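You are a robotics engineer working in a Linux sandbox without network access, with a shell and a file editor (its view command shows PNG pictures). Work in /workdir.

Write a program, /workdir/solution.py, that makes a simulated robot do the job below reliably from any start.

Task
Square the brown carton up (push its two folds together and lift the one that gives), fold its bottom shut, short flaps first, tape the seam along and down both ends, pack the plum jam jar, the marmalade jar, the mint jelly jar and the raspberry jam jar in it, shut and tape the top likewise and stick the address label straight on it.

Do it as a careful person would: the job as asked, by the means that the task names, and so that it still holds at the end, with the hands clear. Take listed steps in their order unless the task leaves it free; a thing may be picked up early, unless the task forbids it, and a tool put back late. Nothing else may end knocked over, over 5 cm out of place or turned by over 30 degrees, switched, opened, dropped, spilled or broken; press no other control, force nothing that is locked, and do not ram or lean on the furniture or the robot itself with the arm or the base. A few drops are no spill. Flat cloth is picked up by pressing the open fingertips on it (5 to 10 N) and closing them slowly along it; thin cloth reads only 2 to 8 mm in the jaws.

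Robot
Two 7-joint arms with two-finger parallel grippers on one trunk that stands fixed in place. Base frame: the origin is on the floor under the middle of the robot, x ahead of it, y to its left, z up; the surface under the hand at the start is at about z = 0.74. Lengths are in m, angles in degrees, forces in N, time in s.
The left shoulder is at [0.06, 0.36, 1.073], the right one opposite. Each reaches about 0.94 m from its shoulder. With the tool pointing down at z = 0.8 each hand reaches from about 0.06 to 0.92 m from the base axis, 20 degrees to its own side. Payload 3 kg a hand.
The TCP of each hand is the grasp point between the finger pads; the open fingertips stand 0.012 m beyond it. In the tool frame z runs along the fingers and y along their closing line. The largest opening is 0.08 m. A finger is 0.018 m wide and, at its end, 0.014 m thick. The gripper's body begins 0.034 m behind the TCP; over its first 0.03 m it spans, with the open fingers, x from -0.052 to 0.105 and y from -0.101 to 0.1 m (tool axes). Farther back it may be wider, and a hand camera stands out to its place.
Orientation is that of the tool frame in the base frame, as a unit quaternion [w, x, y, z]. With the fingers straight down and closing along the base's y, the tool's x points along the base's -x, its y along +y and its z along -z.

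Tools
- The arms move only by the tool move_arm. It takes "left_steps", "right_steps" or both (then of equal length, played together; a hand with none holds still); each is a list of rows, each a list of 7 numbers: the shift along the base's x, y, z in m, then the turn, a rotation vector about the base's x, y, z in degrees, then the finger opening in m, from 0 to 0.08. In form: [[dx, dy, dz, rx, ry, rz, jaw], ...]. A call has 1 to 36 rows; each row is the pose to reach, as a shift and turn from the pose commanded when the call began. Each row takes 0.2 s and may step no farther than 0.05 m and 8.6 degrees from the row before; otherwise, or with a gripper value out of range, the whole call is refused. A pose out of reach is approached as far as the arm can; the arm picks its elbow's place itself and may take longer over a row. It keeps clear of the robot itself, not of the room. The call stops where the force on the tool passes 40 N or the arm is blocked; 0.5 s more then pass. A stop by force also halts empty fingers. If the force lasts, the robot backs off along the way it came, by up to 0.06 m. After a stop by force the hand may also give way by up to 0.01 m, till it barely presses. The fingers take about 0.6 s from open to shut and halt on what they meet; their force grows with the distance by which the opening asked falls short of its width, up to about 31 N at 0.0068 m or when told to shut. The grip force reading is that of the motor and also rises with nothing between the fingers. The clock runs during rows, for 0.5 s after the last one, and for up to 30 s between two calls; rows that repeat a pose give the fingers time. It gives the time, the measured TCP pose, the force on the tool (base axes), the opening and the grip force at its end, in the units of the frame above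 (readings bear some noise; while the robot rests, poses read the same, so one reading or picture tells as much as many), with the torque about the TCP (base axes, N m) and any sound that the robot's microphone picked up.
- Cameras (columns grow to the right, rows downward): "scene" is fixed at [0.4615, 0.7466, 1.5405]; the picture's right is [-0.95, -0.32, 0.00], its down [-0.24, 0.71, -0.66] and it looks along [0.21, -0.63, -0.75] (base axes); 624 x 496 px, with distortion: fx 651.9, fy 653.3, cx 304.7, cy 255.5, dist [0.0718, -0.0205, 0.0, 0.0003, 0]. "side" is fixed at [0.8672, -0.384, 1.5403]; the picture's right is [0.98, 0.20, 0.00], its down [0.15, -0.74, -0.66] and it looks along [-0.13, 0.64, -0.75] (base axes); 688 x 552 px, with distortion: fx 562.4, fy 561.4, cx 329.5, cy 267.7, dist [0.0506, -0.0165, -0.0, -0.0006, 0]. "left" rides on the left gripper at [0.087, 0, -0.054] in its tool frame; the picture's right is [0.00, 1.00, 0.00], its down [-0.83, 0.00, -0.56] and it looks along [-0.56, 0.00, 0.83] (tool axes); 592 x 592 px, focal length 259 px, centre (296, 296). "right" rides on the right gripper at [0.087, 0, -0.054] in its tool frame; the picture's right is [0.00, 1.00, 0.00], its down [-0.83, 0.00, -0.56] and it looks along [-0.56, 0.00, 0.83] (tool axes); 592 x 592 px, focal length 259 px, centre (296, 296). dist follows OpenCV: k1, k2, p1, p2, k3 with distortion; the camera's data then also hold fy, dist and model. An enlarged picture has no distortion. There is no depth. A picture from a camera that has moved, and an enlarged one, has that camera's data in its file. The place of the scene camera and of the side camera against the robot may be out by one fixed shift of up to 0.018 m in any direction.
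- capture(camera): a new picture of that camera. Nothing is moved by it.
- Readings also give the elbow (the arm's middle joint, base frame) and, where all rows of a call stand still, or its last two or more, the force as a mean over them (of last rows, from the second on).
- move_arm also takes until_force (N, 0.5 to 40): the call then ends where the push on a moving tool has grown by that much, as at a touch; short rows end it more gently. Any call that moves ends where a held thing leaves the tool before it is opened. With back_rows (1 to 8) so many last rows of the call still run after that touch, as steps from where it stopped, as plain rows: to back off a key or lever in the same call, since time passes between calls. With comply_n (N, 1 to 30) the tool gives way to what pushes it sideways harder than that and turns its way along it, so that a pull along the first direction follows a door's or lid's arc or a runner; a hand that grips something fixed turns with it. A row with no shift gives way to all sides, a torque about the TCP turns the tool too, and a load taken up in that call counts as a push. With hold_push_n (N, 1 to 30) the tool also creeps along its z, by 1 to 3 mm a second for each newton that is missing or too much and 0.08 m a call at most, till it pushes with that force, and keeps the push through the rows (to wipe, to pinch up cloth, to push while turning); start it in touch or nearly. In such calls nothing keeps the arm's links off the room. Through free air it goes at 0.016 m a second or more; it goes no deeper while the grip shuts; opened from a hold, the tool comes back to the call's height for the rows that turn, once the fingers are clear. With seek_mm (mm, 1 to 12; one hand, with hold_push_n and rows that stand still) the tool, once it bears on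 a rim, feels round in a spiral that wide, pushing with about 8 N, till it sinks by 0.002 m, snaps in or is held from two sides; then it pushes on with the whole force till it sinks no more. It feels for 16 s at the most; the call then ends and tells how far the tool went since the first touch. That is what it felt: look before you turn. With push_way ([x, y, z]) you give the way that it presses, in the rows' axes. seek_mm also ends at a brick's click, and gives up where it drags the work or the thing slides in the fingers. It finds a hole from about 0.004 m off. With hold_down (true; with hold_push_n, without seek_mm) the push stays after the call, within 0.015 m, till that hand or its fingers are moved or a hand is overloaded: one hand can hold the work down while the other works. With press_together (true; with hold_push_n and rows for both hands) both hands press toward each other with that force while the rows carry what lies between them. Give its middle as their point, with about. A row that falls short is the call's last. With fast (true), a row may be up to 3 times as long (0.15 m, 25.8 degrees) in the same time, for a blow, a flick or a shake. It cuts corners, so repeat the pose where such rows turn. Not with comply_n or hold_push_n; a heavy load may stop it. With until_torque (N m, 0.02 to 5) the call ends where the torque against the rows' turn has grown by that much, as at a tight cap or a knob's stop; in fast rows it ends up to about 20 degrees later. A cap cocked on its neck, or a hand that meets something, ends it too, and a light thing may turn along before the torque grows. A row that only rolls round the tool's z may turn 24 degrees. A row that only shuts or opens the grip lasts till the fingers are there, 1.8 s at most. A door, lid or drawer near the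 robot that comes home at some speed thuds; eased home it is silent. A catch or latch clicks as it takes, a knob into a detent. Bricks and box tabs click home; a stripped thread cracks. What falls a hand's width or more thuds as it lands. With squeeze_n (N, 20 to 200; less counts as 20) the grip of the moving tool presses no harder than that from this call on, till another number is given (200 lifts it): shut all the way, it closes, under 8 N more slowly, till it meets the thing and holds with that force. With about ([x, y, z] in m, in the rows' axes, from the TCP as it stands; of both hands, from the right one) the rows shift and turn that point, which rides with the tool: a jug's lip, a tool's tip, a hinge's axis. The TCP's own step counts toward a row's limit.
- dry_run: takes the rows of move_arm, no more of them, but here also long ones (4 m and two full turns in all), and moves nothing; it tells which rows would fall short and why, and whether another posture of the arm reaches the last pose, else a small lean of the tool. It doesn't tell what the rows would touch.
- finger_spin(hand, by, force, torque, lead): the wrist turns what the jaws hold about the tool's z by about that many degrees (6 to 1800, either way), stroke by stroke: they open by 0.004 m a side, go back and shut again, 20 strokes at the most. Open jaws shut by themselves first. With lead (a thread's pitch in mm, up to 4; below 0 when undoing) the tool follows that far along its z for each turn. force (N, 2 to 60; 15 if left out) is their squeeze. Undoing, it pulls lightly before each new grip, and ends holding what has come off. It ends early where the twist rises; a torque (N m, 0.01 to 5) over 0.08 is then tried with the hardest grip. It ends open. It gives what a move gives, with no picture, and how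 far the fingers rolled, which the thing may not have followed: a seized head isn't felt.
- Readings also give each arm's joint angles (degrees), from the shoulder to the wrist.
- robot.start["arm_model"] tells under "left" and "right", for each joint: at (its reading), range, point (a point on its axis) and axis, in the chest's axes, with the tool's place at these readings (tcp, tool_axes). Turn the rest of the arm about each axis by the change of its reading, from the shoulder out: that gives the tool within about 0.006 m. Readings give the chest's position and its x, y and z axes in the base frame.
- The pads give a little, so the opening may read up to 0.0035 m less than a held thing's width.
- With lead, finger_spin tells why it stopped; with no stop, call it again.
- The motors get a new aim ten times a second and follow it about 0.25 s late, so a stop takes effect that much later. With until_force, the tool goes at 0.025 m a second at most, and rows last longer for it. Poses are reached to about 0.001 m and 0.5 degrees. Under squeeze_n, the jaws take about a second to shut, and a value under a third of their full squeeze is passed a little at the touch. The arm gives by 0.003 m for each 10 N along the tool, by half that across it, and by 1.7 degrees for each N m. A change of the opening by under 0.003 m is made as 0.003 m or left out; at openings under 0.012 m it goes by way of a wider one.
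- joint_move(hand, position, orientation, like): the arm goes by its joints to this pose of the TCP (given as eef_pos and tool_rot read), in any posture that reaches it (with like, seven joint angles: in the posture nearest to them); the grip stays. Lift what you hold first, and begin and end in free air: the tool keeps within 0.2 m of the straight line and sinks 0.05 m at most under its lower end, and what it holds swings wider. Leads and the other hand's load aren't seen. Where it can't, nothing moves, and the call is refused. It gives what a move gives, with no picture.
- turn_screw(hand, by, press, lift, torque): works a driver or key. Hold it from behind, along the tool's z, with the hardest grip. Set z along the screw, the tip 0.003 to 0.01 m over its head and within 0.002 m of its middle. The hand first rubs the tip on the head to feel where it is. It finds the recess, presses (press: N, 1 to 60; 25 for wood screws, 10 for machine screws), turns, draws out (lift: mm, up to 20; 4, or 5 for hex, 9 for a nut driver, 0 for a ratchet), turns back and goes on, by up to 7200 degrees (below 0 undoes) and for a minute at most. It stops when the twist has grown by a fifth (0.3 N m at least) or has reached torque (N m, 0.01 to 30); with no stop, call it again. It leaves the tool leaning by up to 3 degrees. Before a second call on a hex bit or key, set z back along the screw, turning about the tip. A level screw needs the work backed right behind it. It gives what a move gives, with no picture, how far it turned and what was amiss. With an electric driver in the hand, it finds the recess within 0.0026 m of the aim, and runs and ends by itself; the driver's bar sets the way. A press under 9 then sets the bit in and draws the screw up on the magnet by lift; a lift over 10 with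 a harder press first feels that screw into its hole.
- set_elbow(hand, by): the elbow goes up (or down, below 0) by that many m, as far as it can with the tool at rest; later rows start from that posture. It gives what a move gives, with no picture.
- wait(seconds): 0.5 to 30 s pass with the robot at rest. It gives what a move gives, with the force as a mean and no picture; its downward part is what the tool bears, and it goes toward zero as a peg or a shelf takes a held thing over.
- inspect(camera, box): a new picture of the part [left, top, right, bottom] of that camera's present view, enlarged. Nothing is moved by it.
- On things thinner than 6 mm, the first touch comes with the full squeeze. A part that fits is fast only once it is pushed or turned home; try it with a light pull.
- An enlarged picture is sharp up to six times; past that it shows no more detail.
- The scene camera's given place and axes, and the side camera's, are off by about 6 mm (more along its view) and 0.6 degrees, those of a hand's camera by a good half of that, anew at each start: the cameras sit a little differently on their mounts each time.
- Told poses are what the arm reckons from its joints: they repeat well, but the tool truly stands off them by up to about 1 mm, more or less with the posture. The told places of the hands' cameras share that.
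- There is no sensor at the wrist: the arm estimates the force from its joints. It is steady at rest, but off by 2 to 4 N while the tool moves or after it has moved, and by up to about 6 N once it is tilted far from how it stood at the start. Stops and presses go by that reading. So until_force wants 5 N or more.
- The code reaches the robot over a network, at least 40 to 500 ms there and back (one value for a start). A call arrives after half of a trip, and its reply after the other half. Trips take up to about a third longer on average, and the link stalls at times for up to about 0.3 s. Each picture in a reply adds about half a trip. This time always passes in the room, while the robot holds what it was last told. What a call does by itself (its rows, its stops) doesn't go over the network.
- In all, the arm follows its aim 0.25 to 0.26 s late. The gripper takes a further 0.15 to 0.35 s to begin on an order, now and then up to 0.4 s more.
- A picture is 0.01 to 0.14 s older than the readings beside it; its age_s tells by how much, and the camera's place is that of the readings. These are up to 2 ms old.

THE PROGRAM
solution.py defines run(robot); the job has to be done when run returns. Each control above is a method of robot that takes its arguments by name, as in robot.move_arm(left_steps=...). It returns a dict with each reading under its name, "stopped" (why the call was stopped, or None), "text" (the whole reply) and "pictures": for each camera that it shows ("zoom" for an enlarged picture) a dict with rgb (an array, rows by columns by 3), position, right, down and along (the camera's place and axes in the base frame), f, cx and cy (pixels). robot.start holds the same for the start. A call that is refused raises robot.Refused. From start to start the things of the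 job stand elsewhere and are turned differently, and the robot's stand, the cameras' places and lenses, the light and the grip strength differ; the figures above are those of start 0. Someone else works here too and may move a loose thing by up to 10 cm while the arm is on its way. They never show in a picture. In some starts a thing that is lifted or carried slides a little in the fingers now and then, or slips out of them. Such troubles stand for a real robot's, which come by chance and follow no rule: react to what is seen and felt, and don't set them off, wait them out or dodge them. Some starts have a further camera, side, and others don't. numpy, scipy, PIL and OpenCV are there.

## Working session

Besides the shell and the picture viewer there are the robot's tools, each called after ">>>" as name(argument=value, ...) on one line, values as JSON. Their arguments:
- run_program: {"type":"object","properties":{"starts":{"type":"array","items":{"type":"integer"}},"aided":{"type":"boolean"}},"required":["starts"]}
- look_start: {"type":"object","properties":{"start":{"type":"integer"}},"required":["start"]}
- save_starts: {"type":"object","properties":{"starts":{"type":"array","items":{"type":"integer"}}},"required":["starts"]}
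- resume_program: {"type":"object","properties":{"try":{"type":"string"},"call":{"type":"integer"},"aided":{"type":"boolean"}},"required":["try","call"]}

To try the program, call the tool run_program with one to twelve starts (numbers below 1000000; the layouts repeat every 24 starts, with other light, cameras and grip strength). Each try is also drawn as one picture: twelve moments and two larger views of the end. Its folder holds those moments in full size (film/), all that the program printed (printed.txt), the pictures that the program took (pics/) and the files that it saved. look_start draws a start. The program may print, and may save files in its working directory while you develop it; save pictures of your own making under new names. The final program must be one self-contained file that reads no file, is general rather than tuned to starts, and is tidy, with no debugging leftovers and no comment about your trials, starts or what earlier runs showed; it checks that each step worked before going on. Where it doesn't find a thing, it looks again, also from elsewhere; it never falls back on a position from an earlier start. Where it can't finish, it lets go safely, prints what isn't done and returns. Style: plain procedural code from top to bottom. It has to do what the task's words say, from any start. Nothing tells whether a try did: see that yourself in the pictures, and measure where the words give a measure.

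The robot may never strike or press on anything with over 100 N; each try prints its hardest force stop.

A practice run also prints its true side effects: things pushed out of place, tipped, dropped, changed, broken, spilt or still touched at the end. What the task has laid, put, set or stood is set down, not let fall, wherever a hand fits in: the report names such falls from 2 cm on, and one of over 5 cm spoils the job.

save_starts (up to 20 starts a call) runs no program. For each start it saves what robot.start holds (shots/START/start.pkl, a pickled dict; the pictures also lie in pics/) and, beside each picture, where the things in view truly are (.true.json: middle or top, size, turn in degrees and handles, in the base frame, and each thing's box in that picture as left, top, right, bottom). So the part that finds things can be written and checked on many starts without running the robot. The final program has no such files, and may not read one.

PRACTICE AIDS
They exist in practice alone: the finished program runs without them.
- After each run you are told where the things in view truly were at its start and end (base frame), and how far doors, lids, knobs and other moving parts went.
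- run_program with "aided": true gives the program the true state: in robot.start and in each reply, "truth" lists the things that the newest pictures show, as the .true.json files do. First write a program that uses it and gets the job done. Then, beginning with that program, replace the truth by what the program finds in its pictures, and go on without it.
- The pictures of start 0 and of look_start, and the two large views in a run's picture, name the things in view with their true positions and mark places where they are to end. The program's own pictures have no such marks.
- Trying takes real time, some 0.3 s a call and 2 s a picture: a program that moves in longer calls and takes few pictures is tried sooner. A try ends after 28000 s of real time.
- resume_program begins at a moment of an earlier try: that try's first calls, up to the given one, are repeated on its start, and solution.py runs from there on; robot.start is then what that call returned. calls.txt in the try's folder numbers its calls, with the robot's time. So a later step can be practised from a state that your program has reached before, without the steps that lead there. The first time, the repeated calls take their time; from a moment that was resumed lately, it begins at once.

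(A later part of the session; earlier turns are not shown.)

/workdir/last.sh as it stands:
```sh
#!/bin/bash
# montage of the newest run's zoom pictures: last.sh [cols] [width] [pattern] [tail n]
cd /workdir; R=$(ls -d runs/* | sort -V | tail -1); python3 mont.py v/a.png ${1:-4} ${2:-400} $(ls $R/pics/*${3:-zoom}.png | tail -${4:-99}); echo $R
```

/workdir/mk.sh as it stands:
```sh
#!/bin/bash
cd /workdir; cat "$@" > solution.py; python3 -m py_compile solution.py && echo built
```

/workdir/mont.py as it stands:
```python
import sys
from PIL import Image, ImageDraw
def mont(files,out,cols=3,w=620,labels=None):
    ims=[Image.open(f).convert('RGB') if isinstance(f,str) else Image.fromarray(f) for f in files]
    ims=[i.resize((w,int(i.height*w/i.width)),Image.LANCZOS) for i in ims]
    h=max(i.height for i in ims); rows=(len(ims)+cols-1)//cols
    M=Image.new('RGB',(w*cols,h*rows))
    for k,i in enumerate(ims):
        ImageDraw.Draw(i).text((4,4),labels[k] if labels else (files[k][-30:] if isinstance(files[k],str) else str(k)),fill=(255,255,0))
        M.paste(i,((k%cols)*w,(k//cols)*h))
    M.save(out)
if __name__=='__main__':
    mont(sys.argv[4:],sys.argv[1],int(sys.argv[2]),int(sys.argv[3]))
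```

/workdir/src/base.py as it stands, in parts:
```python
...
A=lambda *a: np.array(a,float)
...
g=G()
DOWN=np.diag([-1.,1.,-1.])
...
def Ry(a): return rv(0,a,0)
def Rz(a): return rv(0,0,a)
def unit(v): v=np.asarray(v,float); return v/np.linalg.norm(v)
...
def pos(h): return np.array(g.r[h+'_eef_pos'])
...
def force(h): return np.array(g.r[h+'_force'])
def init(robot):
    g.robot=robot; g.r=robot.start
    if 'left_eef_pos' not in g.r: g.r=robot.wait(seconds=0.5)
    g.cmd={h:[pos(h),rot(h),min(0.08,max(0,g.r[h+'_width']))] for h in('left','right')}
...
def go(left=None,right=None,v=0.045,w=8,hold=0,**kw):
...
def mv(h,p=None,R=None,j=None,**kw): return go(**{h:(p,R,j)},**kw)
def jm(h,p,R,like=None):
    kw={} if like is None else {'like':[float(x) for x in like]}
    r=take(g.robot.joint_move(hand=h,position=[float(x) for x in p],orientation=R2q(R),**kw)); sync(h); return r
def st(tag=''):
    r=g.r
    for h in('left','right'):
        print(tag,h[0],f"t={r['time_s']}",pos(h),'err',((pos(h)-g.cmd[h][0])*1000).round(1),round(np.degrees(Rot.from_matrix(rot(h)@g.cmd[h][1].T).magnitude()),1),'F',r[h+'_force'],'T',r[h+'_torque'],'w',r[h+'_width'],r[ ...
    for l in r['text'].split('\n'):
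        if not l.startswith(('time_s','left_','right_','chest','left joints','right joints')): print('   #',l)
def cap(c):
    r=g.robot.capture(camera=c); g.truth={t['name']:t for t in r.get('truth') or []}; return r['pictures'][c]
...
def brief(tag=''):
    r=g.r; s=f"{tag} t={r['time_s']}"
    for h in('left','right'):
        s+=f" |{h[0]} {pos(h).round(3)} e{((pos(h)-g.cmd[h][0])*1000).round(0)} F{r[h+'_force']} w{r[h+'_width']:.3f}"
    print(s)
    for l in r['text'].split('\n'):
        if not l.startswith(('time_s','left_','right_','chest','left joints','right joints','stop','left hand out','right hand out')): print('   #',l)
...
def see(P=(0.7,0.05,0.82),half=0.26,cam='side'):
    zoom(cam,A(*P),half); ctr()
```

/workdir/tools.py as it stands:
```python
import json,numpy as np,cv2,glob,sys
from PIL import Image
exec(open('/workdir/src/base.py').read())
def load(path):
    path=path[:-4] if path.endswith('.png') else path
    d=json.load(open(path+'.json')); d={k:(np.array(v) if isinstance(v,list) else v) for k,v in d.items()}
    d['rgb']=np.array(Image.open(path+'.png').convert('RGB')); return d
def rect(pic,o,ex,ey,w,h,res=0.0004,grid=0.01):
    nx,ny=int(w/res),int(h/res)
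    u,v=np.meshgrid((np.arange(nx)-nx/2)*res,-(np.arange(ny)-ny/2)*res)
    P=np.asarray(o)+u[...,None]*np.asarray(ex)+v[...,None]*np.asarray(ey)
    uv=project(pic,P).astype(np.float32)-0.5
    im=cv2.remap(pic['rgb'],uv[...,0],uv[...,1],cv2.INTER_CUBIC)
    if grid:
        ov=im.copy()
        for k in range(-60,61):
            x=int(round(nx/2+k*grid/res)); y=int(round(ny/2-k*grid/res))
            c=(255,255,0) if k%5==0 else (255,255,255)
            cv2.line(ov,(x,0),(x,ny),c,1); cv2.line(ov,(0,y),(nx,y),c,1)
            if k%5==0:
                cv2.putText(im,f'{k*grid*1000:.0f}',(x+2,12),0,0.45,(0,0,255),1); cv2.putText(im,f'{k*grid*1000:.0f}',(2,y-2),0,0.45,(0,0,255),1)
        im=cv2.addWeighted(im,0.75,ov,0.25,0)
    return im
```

>>> resume_program(try="runs/013_start17", call=27, aided=true)

```text
start 17: the program ran to its end; ended at 63 s after 18 calls; force stops 0; side effects: none; picture: runs/014_start17/film.png
truly, at the start (base frame, m): brown carton middle [0.74, 0.12, 0.742], turned -90.0 degrees; plum jam jar middle [0.615, 0.32, 0.773], turned -100.0 degrees; brown carton inside top [0.698, 0.12, 0.813], turned -90.0 degrees; marmalade jar middle [0.615, 0.405, 0.773], turned -88.0 degrees; mint jelly jar middle [0.7, 0.32, 0.773], turned -76.0 degrees; raspberry jam jar middle [0.7, 0.405, 0.773], turned -64.0 degrees; address label middle [0.808, 0.37, 0.815], turned -90.0 degrees; brown carton back bottom flap middle [0.656, -0.02, 0.751], turned to 0.0 degrees (shut 90.0, open 0.0); brown carton right bottom flap middle [0.66, -0.05, 0.744], turned to -0.0 degrees (shut 90.0, open 0.0); brown carton back wall middle [0.74, -0.02, 0.751], turned to 178.0 degrees (shut 90.0, open 0.0); brown carton front bottom flap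 middle [0.656, 0.12, 0.742], turned to 0.0 degrees (shut 90.0, open 0.0); brown carton back top flap middle [0.824, -0.02, 0.751], turned to 0.0 degrees (shut 90.0, open 0.0); brown carton left bottom flap middle [0.66, 0.15, 0.748], turned to 0.0 degrees (shut 90.0, open 0.0); brown carton left wall middle [0.74, 0.15, 0.748], turned to 2.0 degrees (shut 90.0, open 0.0); brown carton front top flap middle [0.824, 0.12, 0.742], turned to 0.0 degrees (shut 90.0, open 0.0); brown carton left top flap middle [0.82, 0.15, 0.748], turned to 0.0 degrees (shut 90.0, open 0.0)
truly, at the end (base frame, m): brown carton middle [0.622, 0.049, 0.742], turned -91.0 degrees; plum jam jar middle [0.615, 0.32, 0.773], turned -100.0 degrees; brown carton inside top [0.58, 0.049, 0.813], turned -91.0 degrees; marmalade jar middle [0.615, 0.405, 0.773], turned -88.0 degrees; mint jelly jar middle [0.7, 0.32, 0.773], turned -76.0 degrees; raspberry jam jar middle [0.7, 0.405, 0.773], turned -64.0 degrees; address label middle [0.808, 0.37, 0.815], turned -90.0 degrees; brown carton left wall middle [0.622, 0.088, 0.779], turned to 29.0 degrees (shut 90.0, open 0.0); brown carton left bottom flap middle [0.543, 0.089, 0.779], turned to -0.0 degrees (shut 90.0, open 0.0); brown carton back wall middle [0.621, -0.074, 0.813], turned to 151.0 degrees (shut 90.0, open 0.0); brown carton left top flap middle [0.702, 0.087, 0.779], turned to 0.0 degrees (shut 90.0, open 0.0); brown carton right wall middle [0.62, -0.114, 0.776], turned to 29.0 degrees (shut 90.0, open 0.0); brown carton back top flap middle [0.705, -0.075, 0.813], turned to 0.0 degrees (shut 90.0, open 0.0); brown carton back bottom flap middle [0.537, -0.073, 0.813], turned to 0.0 degrees (shut 90.0, open 0.0); brown carton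 right top flap middle [0.7, -0.114, 0.776], turned to -0.0 degrees (shut 90.0, open 0.0); brown carton front bottom flap middle [0.538, 0.049, 0.742], turned to 0.0 degrees (shut 90.0, open 0.0)
truly, parts that move: brown carton back bottom flap turns from 90 (shut) to 0 (open) degrees: 0 at the start, 0 to 0 on the way, 0 at the end; brown carton right bottom flap turns from 90 (shut) to 0 (open) degrees: -0 at the start, -0 to -0 on the way, -0 at the end; brown carton back wall turns from 90 (shut) to 0 (open) degrees: 178 at the start, 101.5 to 178 on the way, 151 at the end; brown carton front bottom flap turns from 90 (shut) to 0 (open) degrees: 0 at the start, 0 to 0 on the way, 0 at the end; brown carton back top flap turns from 90 (shut) to 0 (open) degrees: 0 at the start, 0 to 0 on the way, 0 at the end; brown carton left bottom flap turns from 90 (shut) to 0 (open) degrees: 0 at the start, 0 to 0 on the way, -0 at the end; brown carton left wall turns from 90 (shut) to 0 (open) degrees: 2 at the start, 2 to 78.5 on the way, 29 at the end; brown carton front top flap turns from 90 (shut) to 0 (open) degrees: 0 at the start, 0 to 0 on the way, 0 at the end
0.005 t=39.5 C[0.622, 0.05, 0.747] t1 left=75.8  F[ 0.3 -0.3 -1.2] [0.  1.  0.4] [ 0.621  -0.0977  0.8838]
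0.01 t=40.4 C[0.622, 0.051, 0.748] t1 left=73.1  F[ 0.3  0.1 -0.5] [0.1 1.  0.5] [ 0.6209 -0.1026  0.8834]
0.02 t=41.5 C[0.622, 0.051, 0.749] t1 left=67.6  F[-0.8 -0.7 -0.7] [0.2 1.2 0.3] [ 0.6212 -0.1126  0.8832]
0.04 t=43.0 C[0.622, 0.051, 0.755] t4 left=54.8  F[-0.1 -0.7 -0.7] [0.2 0.6 0.7] [ 0.6215 -0.1324  0.8837]
0.07 t=45.0 C[0.622, 0.049, 0.742] t0 left=29.0  F[-1.   0.6 -0.7] [ 0.4 -0.2  0.2] [ 0.6216 -0.1626  0.8829]
t=50.7 C[0.622, 0.049, 0.742] t0 left=29.0  F[-1.3  0.6 -0.5] [ 0.4 -0.2  0.2] [ 0.6215 -0.1624  0.8829]
t=56.4 C[0.622, 0.049, 0.742] t0 left=29.0  F[-1.2  0.5 -0.5] [ 0.5 -0.2  0.3] [ 0.6215 -0.1624  0.8829]
t=62.2 C[0.622, 0.049, 0.742] t0 left=29.0  F[-1.1  0.6 -0.7] [ 0.4 -0.3  0.3] [ 0.6215 -0.1624  0.8829]
      C[0.622, 0.049, 0.742] y-91.0 t0 bbf=0 btf=0 bw=151 fbf=0 lbf=-0 ltf=0 lw=29 rtf=-0 rw=29
```

```bash
cd /workdir
cat > kin.py <<'E'
import pickle,numpy as np
from tools import *
M=pickle.load(open('/workdir/shots/17/start.pkl','rb'))['arm_model']
CH=A(0,0,1.073)
def _rm(a,t):
    K=np.array([[0,-a[2],a[1]],[a[2],0,-a[0]],[-a[1],a[0],0]]); return np.eye(3)+np.sin(t)*K+(1-np.cos(t))*K@K
MM={h:dict(at=np.array(M[h]['at']),rng=np.array(M[h]['range']),pt=np.array(M[h]['point'])+CH,ax=np.array([unit(a) for a in M[h]['axis']]),tcp=np.array(M[h]['tcp'])+CH,R=Rot.from_matrix(np.array(M[h]['tool_axes']).T).as_matrix()) for h in M}
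def fk(h,q):
    m=MM[h]; R=np.eye(3); t=np.zeros(3); P=[];X=[]
    for i in range(7):
        p=R@m['pt'][i]+t; a=R@m['ax'][i]; P.append(p); X.append(a)
        Q=_rm(a,np.radians(q[i]-m['at'][i])); R=Q@R; t=Q@(t-p)+p
    return R@m['tcp']+t,R@m['R'],np.array(P),np.array(X)
def ik(h,p,R,q,iters=60,centre=0.0):
    m=MM[h]; q=np.array(q,float); mid=m['rng'].mean(1); half=(m['rng'][:,1]-m['rng'][:,0])/2
    for it in range(iters):
        pp,RR,P,X=fk(h,q)
        e=np.r_[p-pp,0.3*Rot.from_matrix(R@RR.T).as_rotvec()]
        if np.linalg.norm(e)<1e-4 and (centre==0 or it>iters//2): break
        J=np.vstack([np.cross(X,pp-P).T,0.3*X.T])
        Ji=J.T@np.linalg.inv(J@J.T+1e-4*np.eye(6))
        d=np.degrees(Ji@e)
        if centre and it<iters//2:
            u=(q-mid)/half; d+=(np.eye(7)-Ji@J)@(-centre*u**5*10)
        s=np.abs(d).max(); d*=min(1,12/s) if s>0 else 1
        q=np.clip(q+d,m['rng'][:,0],m['rng'][:,1])
    pp,RR,P,X=fk(h,q)
    return q,np.linalg.norm(np.r_[p-pp,0.3*Rot.from_matrix(R@RR.T).as_rotvec()])
def margin(h,q): r=MM[h]['rng']; return np.minimum(q-r[:,0],r[:,1]-q).min()
def sols(h,p,R,n=30,seed=0):
    rg=np.random.default_rng(seed); r=MM[h]['rng']; out=[]
    for k in range(n):
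        q=rg.uniform(r[:,0],r[:,1])*0.8; q[3]=rg.uniform(50,150)
        q,e=ik(h,p,R,q,80,1.0)
        if e<1e-3 and not any(np.abs(q-o).max()<20 for o in out): out.append(q)
    out.sort(key=lambda q:-margin(h,q))
    return out
def show(h,p,R,n=30,k=6):
    for q in sols(h,p,R,n)[:k]:
        P=fk(h,q)[2]; print('  ',q.round(0),'m',margin(h,q).round(0),'elbow',P[3].round(2),'wrist',P[4].round(2))
E
python3 - <<'E'
from kin import *
print(fk('right',[100.9, 95.3, -92.2, 110.8, 163.9, 10.3, -69.7])[:2])
for pitch in (65,90):
  for yaw in (0,-30):
    print(pitch,yaw); show('left',A(0.512,0.05,0.745),Rz(yaw)@Ry(-pitch)@Rz(-90)@DOWN,20,4)
E
```

```text
(array([ 0.6802, -0.1006,  1.0994]), array([[ 0.0056,  0.    ,  1.    ],
       [-0.0061,  1.    ,  0.    ],
       [-1.    , -0.0061,  0.0056]]))
65 0
   [  58.   40.  -13.  129. -128.   51.   85.] m 34.0 elbow [0.21 0.15 1.27] wrist [0.36 0.06 0.91]
   [   3.   48.   37.  133. -142.   75.   63.] m 22.0 elbow [0.33 0.29 1.24] wrist [0.36 0.09 0.9 ]
   [  99.   62.  -51.  123. -123.   23.  109.] m 10.0 elbow [0.08 0.05 1.18] wrist [0.36 0.02 0.91]
   [114.  90. -53. 135.  22. -26.  -5.] m 7.0 elbow [-0.01  0.04  1.02] wrist [0.32 0.14 0.83]
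65 -30
90 0
   [  66.   51.  -12.  127. -122.   81.   93.] m 26.0 elbow [0.2  0.1  1.21] wrist [0.3  0.05 0.83]
   [  32.   52.   16.  129. -139.   99.   80.] m 25.0 elbow [0.3  0.18 1.21] wrist [0.3  0.06 0.83]
   [ -76.  -71.  135.  124. -103.   49.  104.] m 15.0 elbow [0.04 0.04 1.12] wrist [0.3  0.03 0.83]
   [-30.  96.  49. 131. 155. 109.  26.] m 3.0 elbow [0.36 0.46 0.98] wrist [0.3  0.13 0.78]
90 -30
   [-36.  80.  45. 133. 143.  77.  40.] m 19.0 elbow [0.36 0.5  1.07] wrist [0.37 0.21 0.8 ]
   [ 135.  -91. -131.  131.  137.   69.   32.] m 8.0 elbow [0.33 0.54 1.02] wrist [0.37 0.22 0.79]
   [  66.   52.  -20.  135. -158.   89.  107.] m 6.0 elbow [0.21 0.1  1.2 ] wrist [0.32 0.13 0.83]
```

```bash
cd /workdir; tail -2 runs/014_start17/calls.txt; cat > src/e1.py <<'E'
def tw():
    cap('side'); T=g.truth; c=T.get('brown carton',{'centre':0,'tilt':0})
    return f"C{c['centre']} t{c['tilt']} "+' '.join(f"{n.split()[2]}={t['now']}" for n,t in T.items() if 'wall' in n)[:11]+f" F{force('right')} {force('left')}"
def run(robot):
    init(robot)
    x=0.621; yh=-0.051
    RR=Rz(90)@DOWN
    go(left=(pos('left')+A(0,0.02,0.15),),right=(A(x,-0.2,0.88),RR))
    R=Ry(-80)@Rz(-90)@DOWN
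    jm('left',A(0.45,0.05,0.85),R,[60,45,-13,129,-125,65,88]); st()
    go(left=[(A(0.46,0.03,0.742),R,0.024),(A(0.511,0.03,0.742),)],v=0.02); brief()
    mv('left',j=0,hold=3); brief(); see((0.6,0,0.8))
    def P(a):
        a=np.radians(a); c=A(x,yh-0.125*np.cos(a),0.743+0.125*np.sin(a))
        return c+A(0,-0.012,0.012)
    go(right=[(A(x,-0.2,0.80),),(A(x,-0.185,0.80),)],v=0.02)
    def P(a):
        a=np.radians(a)
        if a<np.pi/2: return A(x,yh-0.14*np.cos(a)-0.012,0.743+0.14*np.sin(a)-0.003)
        return A(x,yh-0.125*np.cos(a)-0.012,0.743+0.125*np.sin(a)+0.012)
    cur=29
    for top in (90,110,130,150):
        go(right=[(P(a),) for a in range(cur,top+1,5)]+[(P(top),)],v=0.015,hold=2); print('top',top,tw())
        if top==150: see((0.6,0,0.8))
        go(right=[(P(a)+A(0,0,0.008),) for a in range(top,24,-5)],v=0.015,hold=2); print('  rest',tw())
        cur=25
    see((0.6,0,0.8))
E
./mk.sh src/base.py src/e1.py
```

```text
44 62.4 s capture
45 62.5 s inspect
built
```

>>> resume_program(try="runs/014_start17", call=37, aided=true)

```text
start 17: the program ran to its end; ended at 93 s after 25 calls; force stops 2, the hardest at 50 N; side effects: jp carton right is still touched; jp carton front bottom is still touched; picture: runs/015_start17/film.png
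truly, at the start (base frame, m): brown carton middle [0.74, 0.12, 0.742], turned -90.0 degrees; plum jam jar middle [0.615, 0.32, 0.773], turned -100.0 degrees; brown carton inside top [0.698, 0.12, 0.813], turned -90.0 degrees; marmalade jar middle [0.615, 0.405, 0.773], turned -88.0 degrees; mint jelly jar middle [0.7, 0.32, 0.773], turned -76.0 degrees; raspberry jam jar middle [0.7, 0.405, 0.773], turned -64.0 degrees; address label middle [0.808, 0.37, 0.815], turned -90.0 degrees; brown carton back bottom flap middle [0.656, -0.02, 0.751], turned to 0.0 degrees (shut 90.0, open 0.0); brown carton right bottom flap middle [0.66, -0.05, 0.744], turned to -0.0 degrees (shut 90.0, open 0.0); brown carton back wall middle [0.74, -0.02, 0.751], turned to 178.0 degrees (shut 90.0, open 0.0); brown carton front bottom flap middle [0.656, 0.12, 0.742], turned to 0.0 degrees (shut 90.0, open 0.0); brown carton back top flap middle [0.824, -0.02, 0.751], turned to 0.0 degrees (shut 90.0, open 0.0); brown carton left bottom flap middle [0.66, 0.15, 0.748], turned to 0.0 degrees (shut 90.0, open 0.0); brown carton left wall middle [0.74, 0.15, 0.748], turned to 2.0 degrees (shut 90.0, open 0.0); brown carton front top flap middle [0.824, 0.12, 0.742], turned to 0.0 degrees (shut 90.0, open 0.0); brown carton left top flap middle [0.82, 0.15, 0.748], turned to 0.0 degrees (shut 90.0, open 0.0)
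truly, at the end (base frame, m): brown carton middle [0.628, 0.062, 0.742], turned -89.0 degrees; plum jam jar middle [0.615, 0.322, 0.773], turned -99.0 degrees; brown carton inside top [0.586, 0.061, 0.813], turned -89.0 degrees; marmalade jar middle [0.615, 0.405, 0.773], turned -88.0 degrees; mint jelly jar middle [0.7, 0.32, 0.773], turned -76.0 degrees; raspberry jam jar middle [0.7, 0.405, 0.773], turned -64.0 degrees; address label middle [0.808, 0.37, 0.815], turned -90.0 degrees; brown carton front bottom flap middle [0.544, 0.06, 0.745], turned to 5.8 degrees (shut 90.0, open 0.0); brown carton right wall middle [0.629, 0.01, 0.794], turned to 135.0 degrees (shut 90.0, open 0.0); brown carton right bottom flap middle [0.549, 0.007, 0.795], turned to -2.1 degrees (shut 90.0, open 0.0); brown carton right top flap middle [0.709, 0.012, 0.794], turned to -0.0 degrees (shut 90.0, open 0.0); brown carton back wall middle [0.625, 0.161, 0.844], turned to 45.0 degrees (shut 90.0, open 0.0); brown carton front top flap middle [0.711, 0.064, 0.742], turned to 0.1 degrees (shut 90.0, open 0.0); brown carton back bottom flap middle [0.541, 0.159, 0.844], turned to 0.0 degrees (shut 90.0, open 0.0); brown carton back top flap middle [0.709, 0.163, 0.844], turned to 0.0 degrees (shut 90.0, open 0.0); brown carton left bottom flap middle [0.544, 0.211, 0.791], turned to -1.4 degrees (shut 90.0, open 0.0)
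truly, parts that move: brown carton back bottom flap turns from 90 (shut) to 0 (open) degrees: 0 at the start, 0 to 0 on the way, 0 at the end; brown carton right bottom flap turns from 90 (shut) to 0 (open) degrees: -0 at the start, -2.1 to -0 on the way, -2.1 at the end; brown carton back wall turns from 90 (shut) to 0 (open) degrees: 178 at the start, 45 to 178 on the way, 45 at the end; brown carton front bottom flap turns from 90 (shut) to 0 (open) degrees: 0 at the start, 0 to 5.8 on the way, 5.8 at the end; brown carton back top flap turns from 90 (shut) to 0 (open) degrees: 0 at the start, 0 to 0 on the way, 0 at the end; brown carton left bottom flap turns from 90 (shut) to 0 (open) degrees: 0 at the start, -1.5 to 0 on the way, -1.4 at the end; brown carton left wall turns from 90 (shut) to 0 (open) degrees: 2 at the start, 2 to 90.3 on the way, 74.1 at the end; brown carton front top flap turns from 90 (shut) to 0 (open) degrees: 0 at the start, 0 to 0.1 on the way, 0.1 at the end
 l t=51.0 [0.4499 0.0504 0.85  ] err [0. 0. 0.] 0.0 F [-1.8, -0.4, -0.3] T [-0.26, -0.22, 0.04] w 0.04 0.0 q [66.6, 23.6, -10.3, 145.1, -120.3, 70.4, 82.1]
 r t=51.0 [ 0.6209 -0.1996  0.8805] err [-0.1  0.4  0.5] 0.3 F [-2.8, -1.5, 0.5] T [0.18, -0.06, 0.04] w 0.04 0.0 q [-9.0, 23.6, 25.3, 119.9, -15.4, 39.4, -63.9]
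 t=53.4 |l [0.511 0.03  0.742] e[-0. -0. -0.] F[-1.7, -0.4, -0.3] w0.024 |r [ 0.621 -0.2    0.88 ] e[0. 1. 0.] F[-1.9, 1.7, 0.9] w0.040
 t=55.2 |l [0.512 0.029 0.746] e[ 1. -1.  4.] F[-2.6, 1.3, 7.8] w0.004 |r [ 0.621 -0.2    0.881] e[-0.  0.  1.] F[-1.6, 1.4, 0.9] w0.040
      C[0.623, 0.048, 0.742] y-90.0 t0 bbf=0 btf=0 bw=151 fbf=4 lbf=-1 lw=29 rbf=-0 rtf=-0 rw=29 
top 90 C[0.623, 0.049, 0.742] t0 right=90.3  F[-0.8 -1.   0.5] [-2.   1.3  8.7]
  rest C[0.623, 0.049, 0.742] t0 right=37.1  F[0.5 1.6 0.6] [-2.1  1.4  9.2]
top 110 C[0.623, 0.049, 0.742] t0 right=110.4 F[ 1.1 -1.2 -0.1] [-2.   1.6  9.3]
  rest C[0.623, 0.049, 0.742] t0 right=48.4  F[-1.2  0.5 -0.6] [-1.9  1.6  9.4]
top 130 C[0.623, 0.049, 0.742] t0 right=130.5 F[-2.2 -0.4 -0.3] [-2.   1.5  9.3]
  rest C[0.623, 0.048, 0.742] t0 right=74.1  F[-0.4  0.7 -1.4] [-2.   1.3  9.2]
  STOP stopped in row 26 (right hand): the force on the tool passed its limit at 50 N (the readings are from after th
top 150 C[0.626, 0.057, 0.742] t0 right=135.0 F[-1.9 -2.1  3.8] [-3.6  1.7  5.1]
      C[0.626, 0.057, 0.742] y-89.0 t0 bbf=0 btf=0 bw=45 fbf=6 ftf=0 lbf=-1 rbf=-2 rtf=-0 rw=135 
  STOP stopped in row 3 (right hand): the force on the tool passed its limit at 45 N (the readings are from after the
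  rest C[0.628, 0.062, 0.742] t0 right=135.0 F[-0.9 -2.6  3.8] [-3.1  0.9  1.3]
      C[0.628, 0.062, 0.742] y-89.0 t0 bbf=0 btf=0 bw=45 fbf=6 ftf=0 lbf=-1 rbf=-2 rtf=-0 rw=135
```

```bash
cd /workdir; ./last.sh 3 500 zoom 3
```

```text
runs/015_start17
```

View /workdir/v/a.png

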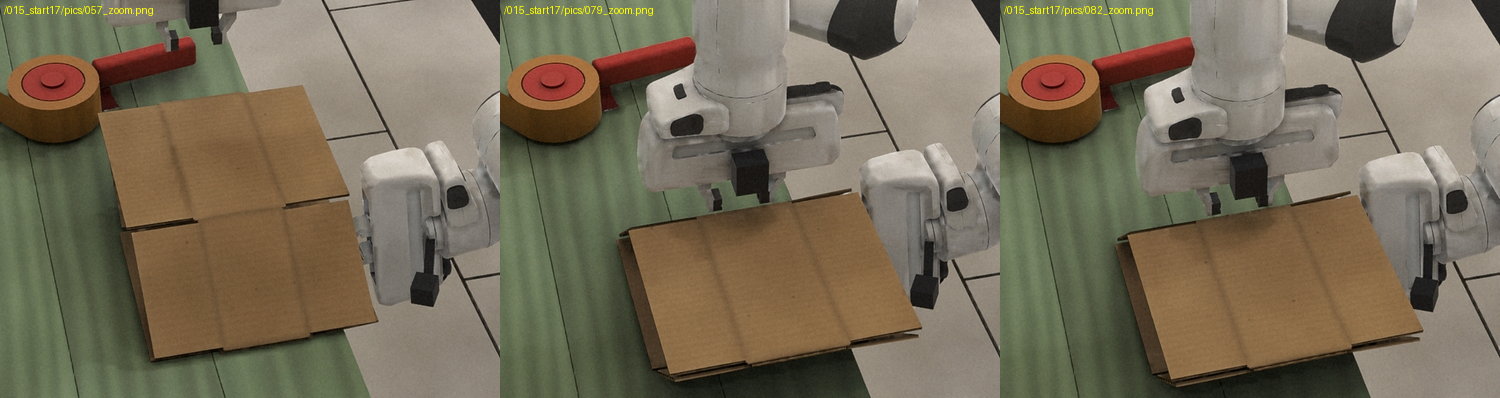

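```bash
cd /workdir && ls && cat src/base.py && ls runs && cat tools.py && cat last.sh mk.sh
```

```text
__pycache__
kin.py
last.sh
mk.sh
mont.py
pics
runs
shots
solution.py
src
start0
tools.py
v
import numpy as np, json, cv2
from PIL import Image
from scipy.spatial.transform import Rotation as Rot
np.set_printoptions(precision=4,suppress=True,linewidth=160)
A=lambda *a: np.array(a,float)
class G: pass
g=G()
DOWN=np.diag([-1.,1.,-1.])
def rv(x,y,z): return Rot.from_rotvec([x,y,z],degrees=True).as_matrix()
def Rx(a): return rv(a,0,0)
def Ry(a): return rv(0,a,0)
def Rz(a): return rv(0,0,a)
def unit(v): v=np.asarray(v,float); return v/np.linalg.norm(v)
def frame(z,x=None,y=None):
    z=unit(z)
    if x is not None:
        x=unit(np.asarray(x,float)-z*np.dot(x,z)); y=np.cross(z,x)
    else:
        y=unit(np.asarray(y,float)-z*np.dot(y,z)); x=np.cross(y,z)
    return np.c_[x,y,z]
def q2R(q): return Rot.from_quat([q[1],q[2],q[3],q[0]]).as_matrix()
def R2q(R):
    q=Rot.from_matrix(R).as_quat(); return [float(q[3]),float(q[0]),float(q[1]),float(q[2])]
def pos(h): return np.array(g.r[h+'_eef_pos'])
def rot(h): return q2R(g.r[h+'_tool_rot'])
def force(h): return np.array(g.r[h+'_force'])
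def init(robot):
    g.robot=robot; g.r=robot.start
    if 'left_eef_pos' not in g.r: g.r=robot.wait(seconds=0.5)
    g.cmd={h:[pos(h),rot(h),min(0.08,max(0,g.r[h+'_width']))] for h in('left','right')}
def take(r):
    if 'left_eef_pos' in r: g.r=r
    return r
def sync(h): g.cmd[h][0]=pos(h); g.cmd[h][1]=rot(h)
def line(a,b,n):
    w=Rot.from_matrix(b[1]@a[1].T).as_rotvec()
    return [(a[0]+(b[0]-a[0])*k/n,Rot.from_rotvec(w*k/n).as_matrix()@a[1],b[2]) for k in range(1,n+1)]
def nrows(a,b,v,w):
    return max(1,int(np.ceil(max(np.linalg.norm(b[0]-a[0])/v,np.degrees(Rot.from_matrix(b[1]@a[1].T).magnitude())/w)-1e-9)))
def play(paths,**kw):
    n=len(next(iter(paths.values())))
    for i in range(0,n,36):
        args={}
        for h,p in paths.items():
            c=g.cmd[h]
            args[h+'_steps']=[[*map(float,P-c[0]),*map(float,Rot.from_matrix(R@c[1].T).as_rotvec(degrees=True)),float(np.clip(j,0,0.08))] for P,R,j in p[i:i+36]]
        r=take(g.robot.move_arm(**args,**kw))
        for h,p in paths.items(): g.cmd[h]=list(p[min(i+36,n)-1])
        if 'out of reach' in r['text']:
            print('  REACH',[l for l in r['text'].split('\n') if 'out of reach' in l])
            for h in paths:
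                if h+' hand out of reach' in r['text']: sync(h)
        if r['stopped']:
            print('  STOP',r['stopped'][:110])
            for h in paths: sync(h)
            return r
    return r
def fill(h,t,prev=None):
    c=prev or g.cmd[h]
    t=tuple(t)+(None,)*(3-len(t))
    return [c[k] if t[k] is None else (np.asarray(t[k],float) if k<2 else t[k]) for k in range(3)]
def go(left=None,right=None,v=0.045,w=8,hold=0,**kw):
    T={h:(t if isinstance(t,list) else [t]) for h,t in(('left',left),('right',right)) if t is not None}
    paths={h:[] for h in T}; cur={h:g.cmd[h] for h in T}
    for k in range(max(len(t) for t in T.values())):
        nx={h:fill(h,T[h][min(k,len(T[h])-1)],cur[h]) for h in T}
        n=max(nrows(cur[h],nx[h],v,w) for h in T)
        for h in T: paths[h]+=line(cur[h],nx[h],n)
        cur=nx
    for h in T: paths[h]+=[paths[h][-1]]*hold
    return play(paths,**kw)
def mv(h,p=None,R=None,j=None,**kw): return go(**{h:(p,R,j)},**kw)
def jm(h,p,R,like=None):
    kw={} if like is None else {'like':[float(x) for x in like]}
    r=take(g.robot.joint_move(hand=h,position=[float(x) for x in p],orientation=R2q(R),**kw)); sync(h); return r
def st(tag=''):
    r=g.r
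    for h in('left','right'):
        print(tag,h[0],f"t={r['time_s']}",pos(h),'err',((pos(h)-g.cmd[h][0])*1000).round(1),round(np.degrees(Rot.from_matrix(rot(h)@g.cmd[h][1].T).magnitude()),1),'F',r[h+'_force'],'T',r[h+'_torque'],'w',r[h+'_width'],r[h+'_finger_force'],'q',r[h+'_joint angles'])
    for l in r['text'].split('\n'):
        if not l.startswith(('time_s','left_','right_','chest','left joints','right joints')): print('   #',l)
def cap(c):
    r=g.robot.capture(camera=c); g.truth={t['name']:t for t in r.get('truth') or []}; return r['pictures'][c]
def project(pic,P):
    d=np.asarray(P,float)-pic['position']
    x,y,z=d@pic['right'],d@pic['down'],d@pic['along']
    x,y=x/z,y/z
    if 'dist' in pic:
        k1,k2,p1,p2,k3=pic['dist']; r2=x*x+y*y; s=1+k1*r2+k2*r2*r2+k3*r2**3
        x,y=x*s+2*p1*x*y+p2*(r2+2*x*x),y*s+p1*(r2+2*y*y)+2*p2*x*y
    return np.stack([pic['f']*x+pic['cx'],pic.get('fy',pic['f'])*y+pic['cy']],-1)
def zoom(c,P,half):
    pic=g.pics[c] if c in('scene','side') and c in getattr(g,'pics',{}) else cap(c)
    if c in('scene','side'):
        g.pics=getattr(g,'pics',{}); g.pics[c]=pic
    u=project(pic,P); h=half*pic['f']/np.dot(np.asarray(P)-pic['position'],pic['along'])
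    H,W=pic['rgb'].shape[:2]
    b=[int(max(0,u[0]-h)),int(max(0,u[1]-h*H/W)),int(min(W,u[0]+h)),int(min(H,u[1]+h*H/W))]
    try: r=g.robot.inspect(camera=c,box=b)
    except Exception as e: print('zoom',e); return None
    g.truth={t['name']:t for t in r.get('truth') or []}
    return r['pictures']['zoom']
def view_pose(target,cam,up=(0,0,1)):
    al=unit(np.asarray(target)-np.asarray(cam)); rt=unit(np.cross(al,up)); dn=np.cross(al,rt)
    R=np.c_[rt,dn,al]@np.array([[0,1,0],[-0.827,0,-0.562],[-0.562,0,0.827]])
    R=Rot.from_matrix(R).as_matrix()
    return np.asarray(cam)-R@A(0.087,0,-0.054),R
def tr(*keys):
    for n,t in g.truth.items():
        if any(k in n for k in keys):
            print('   T',n,{k:v for k,v in t.items() if k not in('name','box','moves','shut_open')})
def brief(tag=''):
    r=g.r; s=f"{tag} t={r['time_s']}"
    for h in('left','right'):
        s+=f" |{h[0]} {pos(h).round(3)} e{((pos(h)-g.cmd[h][0])*1000).round(0)} F{r[h+'_force']} w{r[h+'_width']:.3f}"
    print(s)
    for l in r['text'].split('\n'):
        if not l.startswith(('time_s','left_','right_','chest','left joints','right joints','stop','left hand out','right hand out')): print('   #',l)
def ctr(all_=None):
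    T=g.truth; s=''
    if 'brown carton' in T: t=T['brown carton']; s+=f"C{t['centre']} y{t['yaw']} t{t['tilt']} "
    for n,t in sorted(T.items()):
        if 'now' in t: s+=''.join(w[0] for w in n.split()[2:])+f"={t['now']:.0f} "
    print('     ',s)
def see(P=(0.7,0.05,0.82),half=0.26,cam='side'):
    zoom(cam,A(*P),half); ctr()
003_start17
004_start17
005_start17
006_start17
007_start17
008_start17
009_start17
010_start17
011_start17
012_start17
013_start17
014_start17
015_start17
import json,numpy as np,cv2,glob,sys
from PIL import Image
exec(open('/workdir/src/base.py').read())
def load(path):
    path=path[:-4] if path.endswith('.png') else path
    d=json.load(open(path+'.json')); d={k:(np.array(v) if isinstance(v,list) else v) for k,v in d.items()}
    d['rgb']=np.array(Image.open(path+'.png').convert('RGB')); return d
def rect(pic,o,ex,ey,w,h,res=0.0004,grid=0.01):
    nx,ny=int(w/res),int(h/res)
    u,v=np.meshgrid((np.arange(nx)-nx/2)*res,-(np.arange(ny)-ny/2)*res)
    P=np.asarray(o)+u[...,None]*np.asarray(ex)+v[...,None]*np.asarray(ey)
    uv=project(pic,P).astype(np.float32)-0.5
    im=cv2.remap(pic['rgb'],uv[...,0],uv[...,1],cv2.INTER_CUBIC)
    if grid:
        ov=im.copy()
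        for k in range(-60,61):
            x=int(round(nx/2+k*grid/res)); y=int(round(ny/2-k*grid/res))
            c=(255,255,0) if k%5==0 else (255,255,255)
            cv2.line(ov,(x,0),(x,ny),c,1); cv2.line(ov,(0,y),(nx,y),c,1)
            if k%5==0:
                cv2.putText(im,f'{k*grid*1000:.0f}',(x+2,12),0,0.45,(0,0,255),1); cv2.putText(im,f'{k*grid*1000:.0f}',(2,y-2),0,0.45,(0,0,255),1)
        im=cv2.addWeighted(im,0.75,ov,0.25,0)
    return im
#!/bin/bash
# montage of the newest run's zoom pictures: last.sh [cols] [width] [pattern] [tail n]
cd /workdir; R=$(ls -d runs/* | sort -V | tail -1); python3 mont.py v/a.png ${1:-4} ${2:-400} $(ls $R/pics/*${3:-zoom}.png | tail -${4:-99}); echo $R
#!/bin/bash
cd /workdir; cat "$@" > solution.py; python3 -m py_compile solution.py && echo built
```

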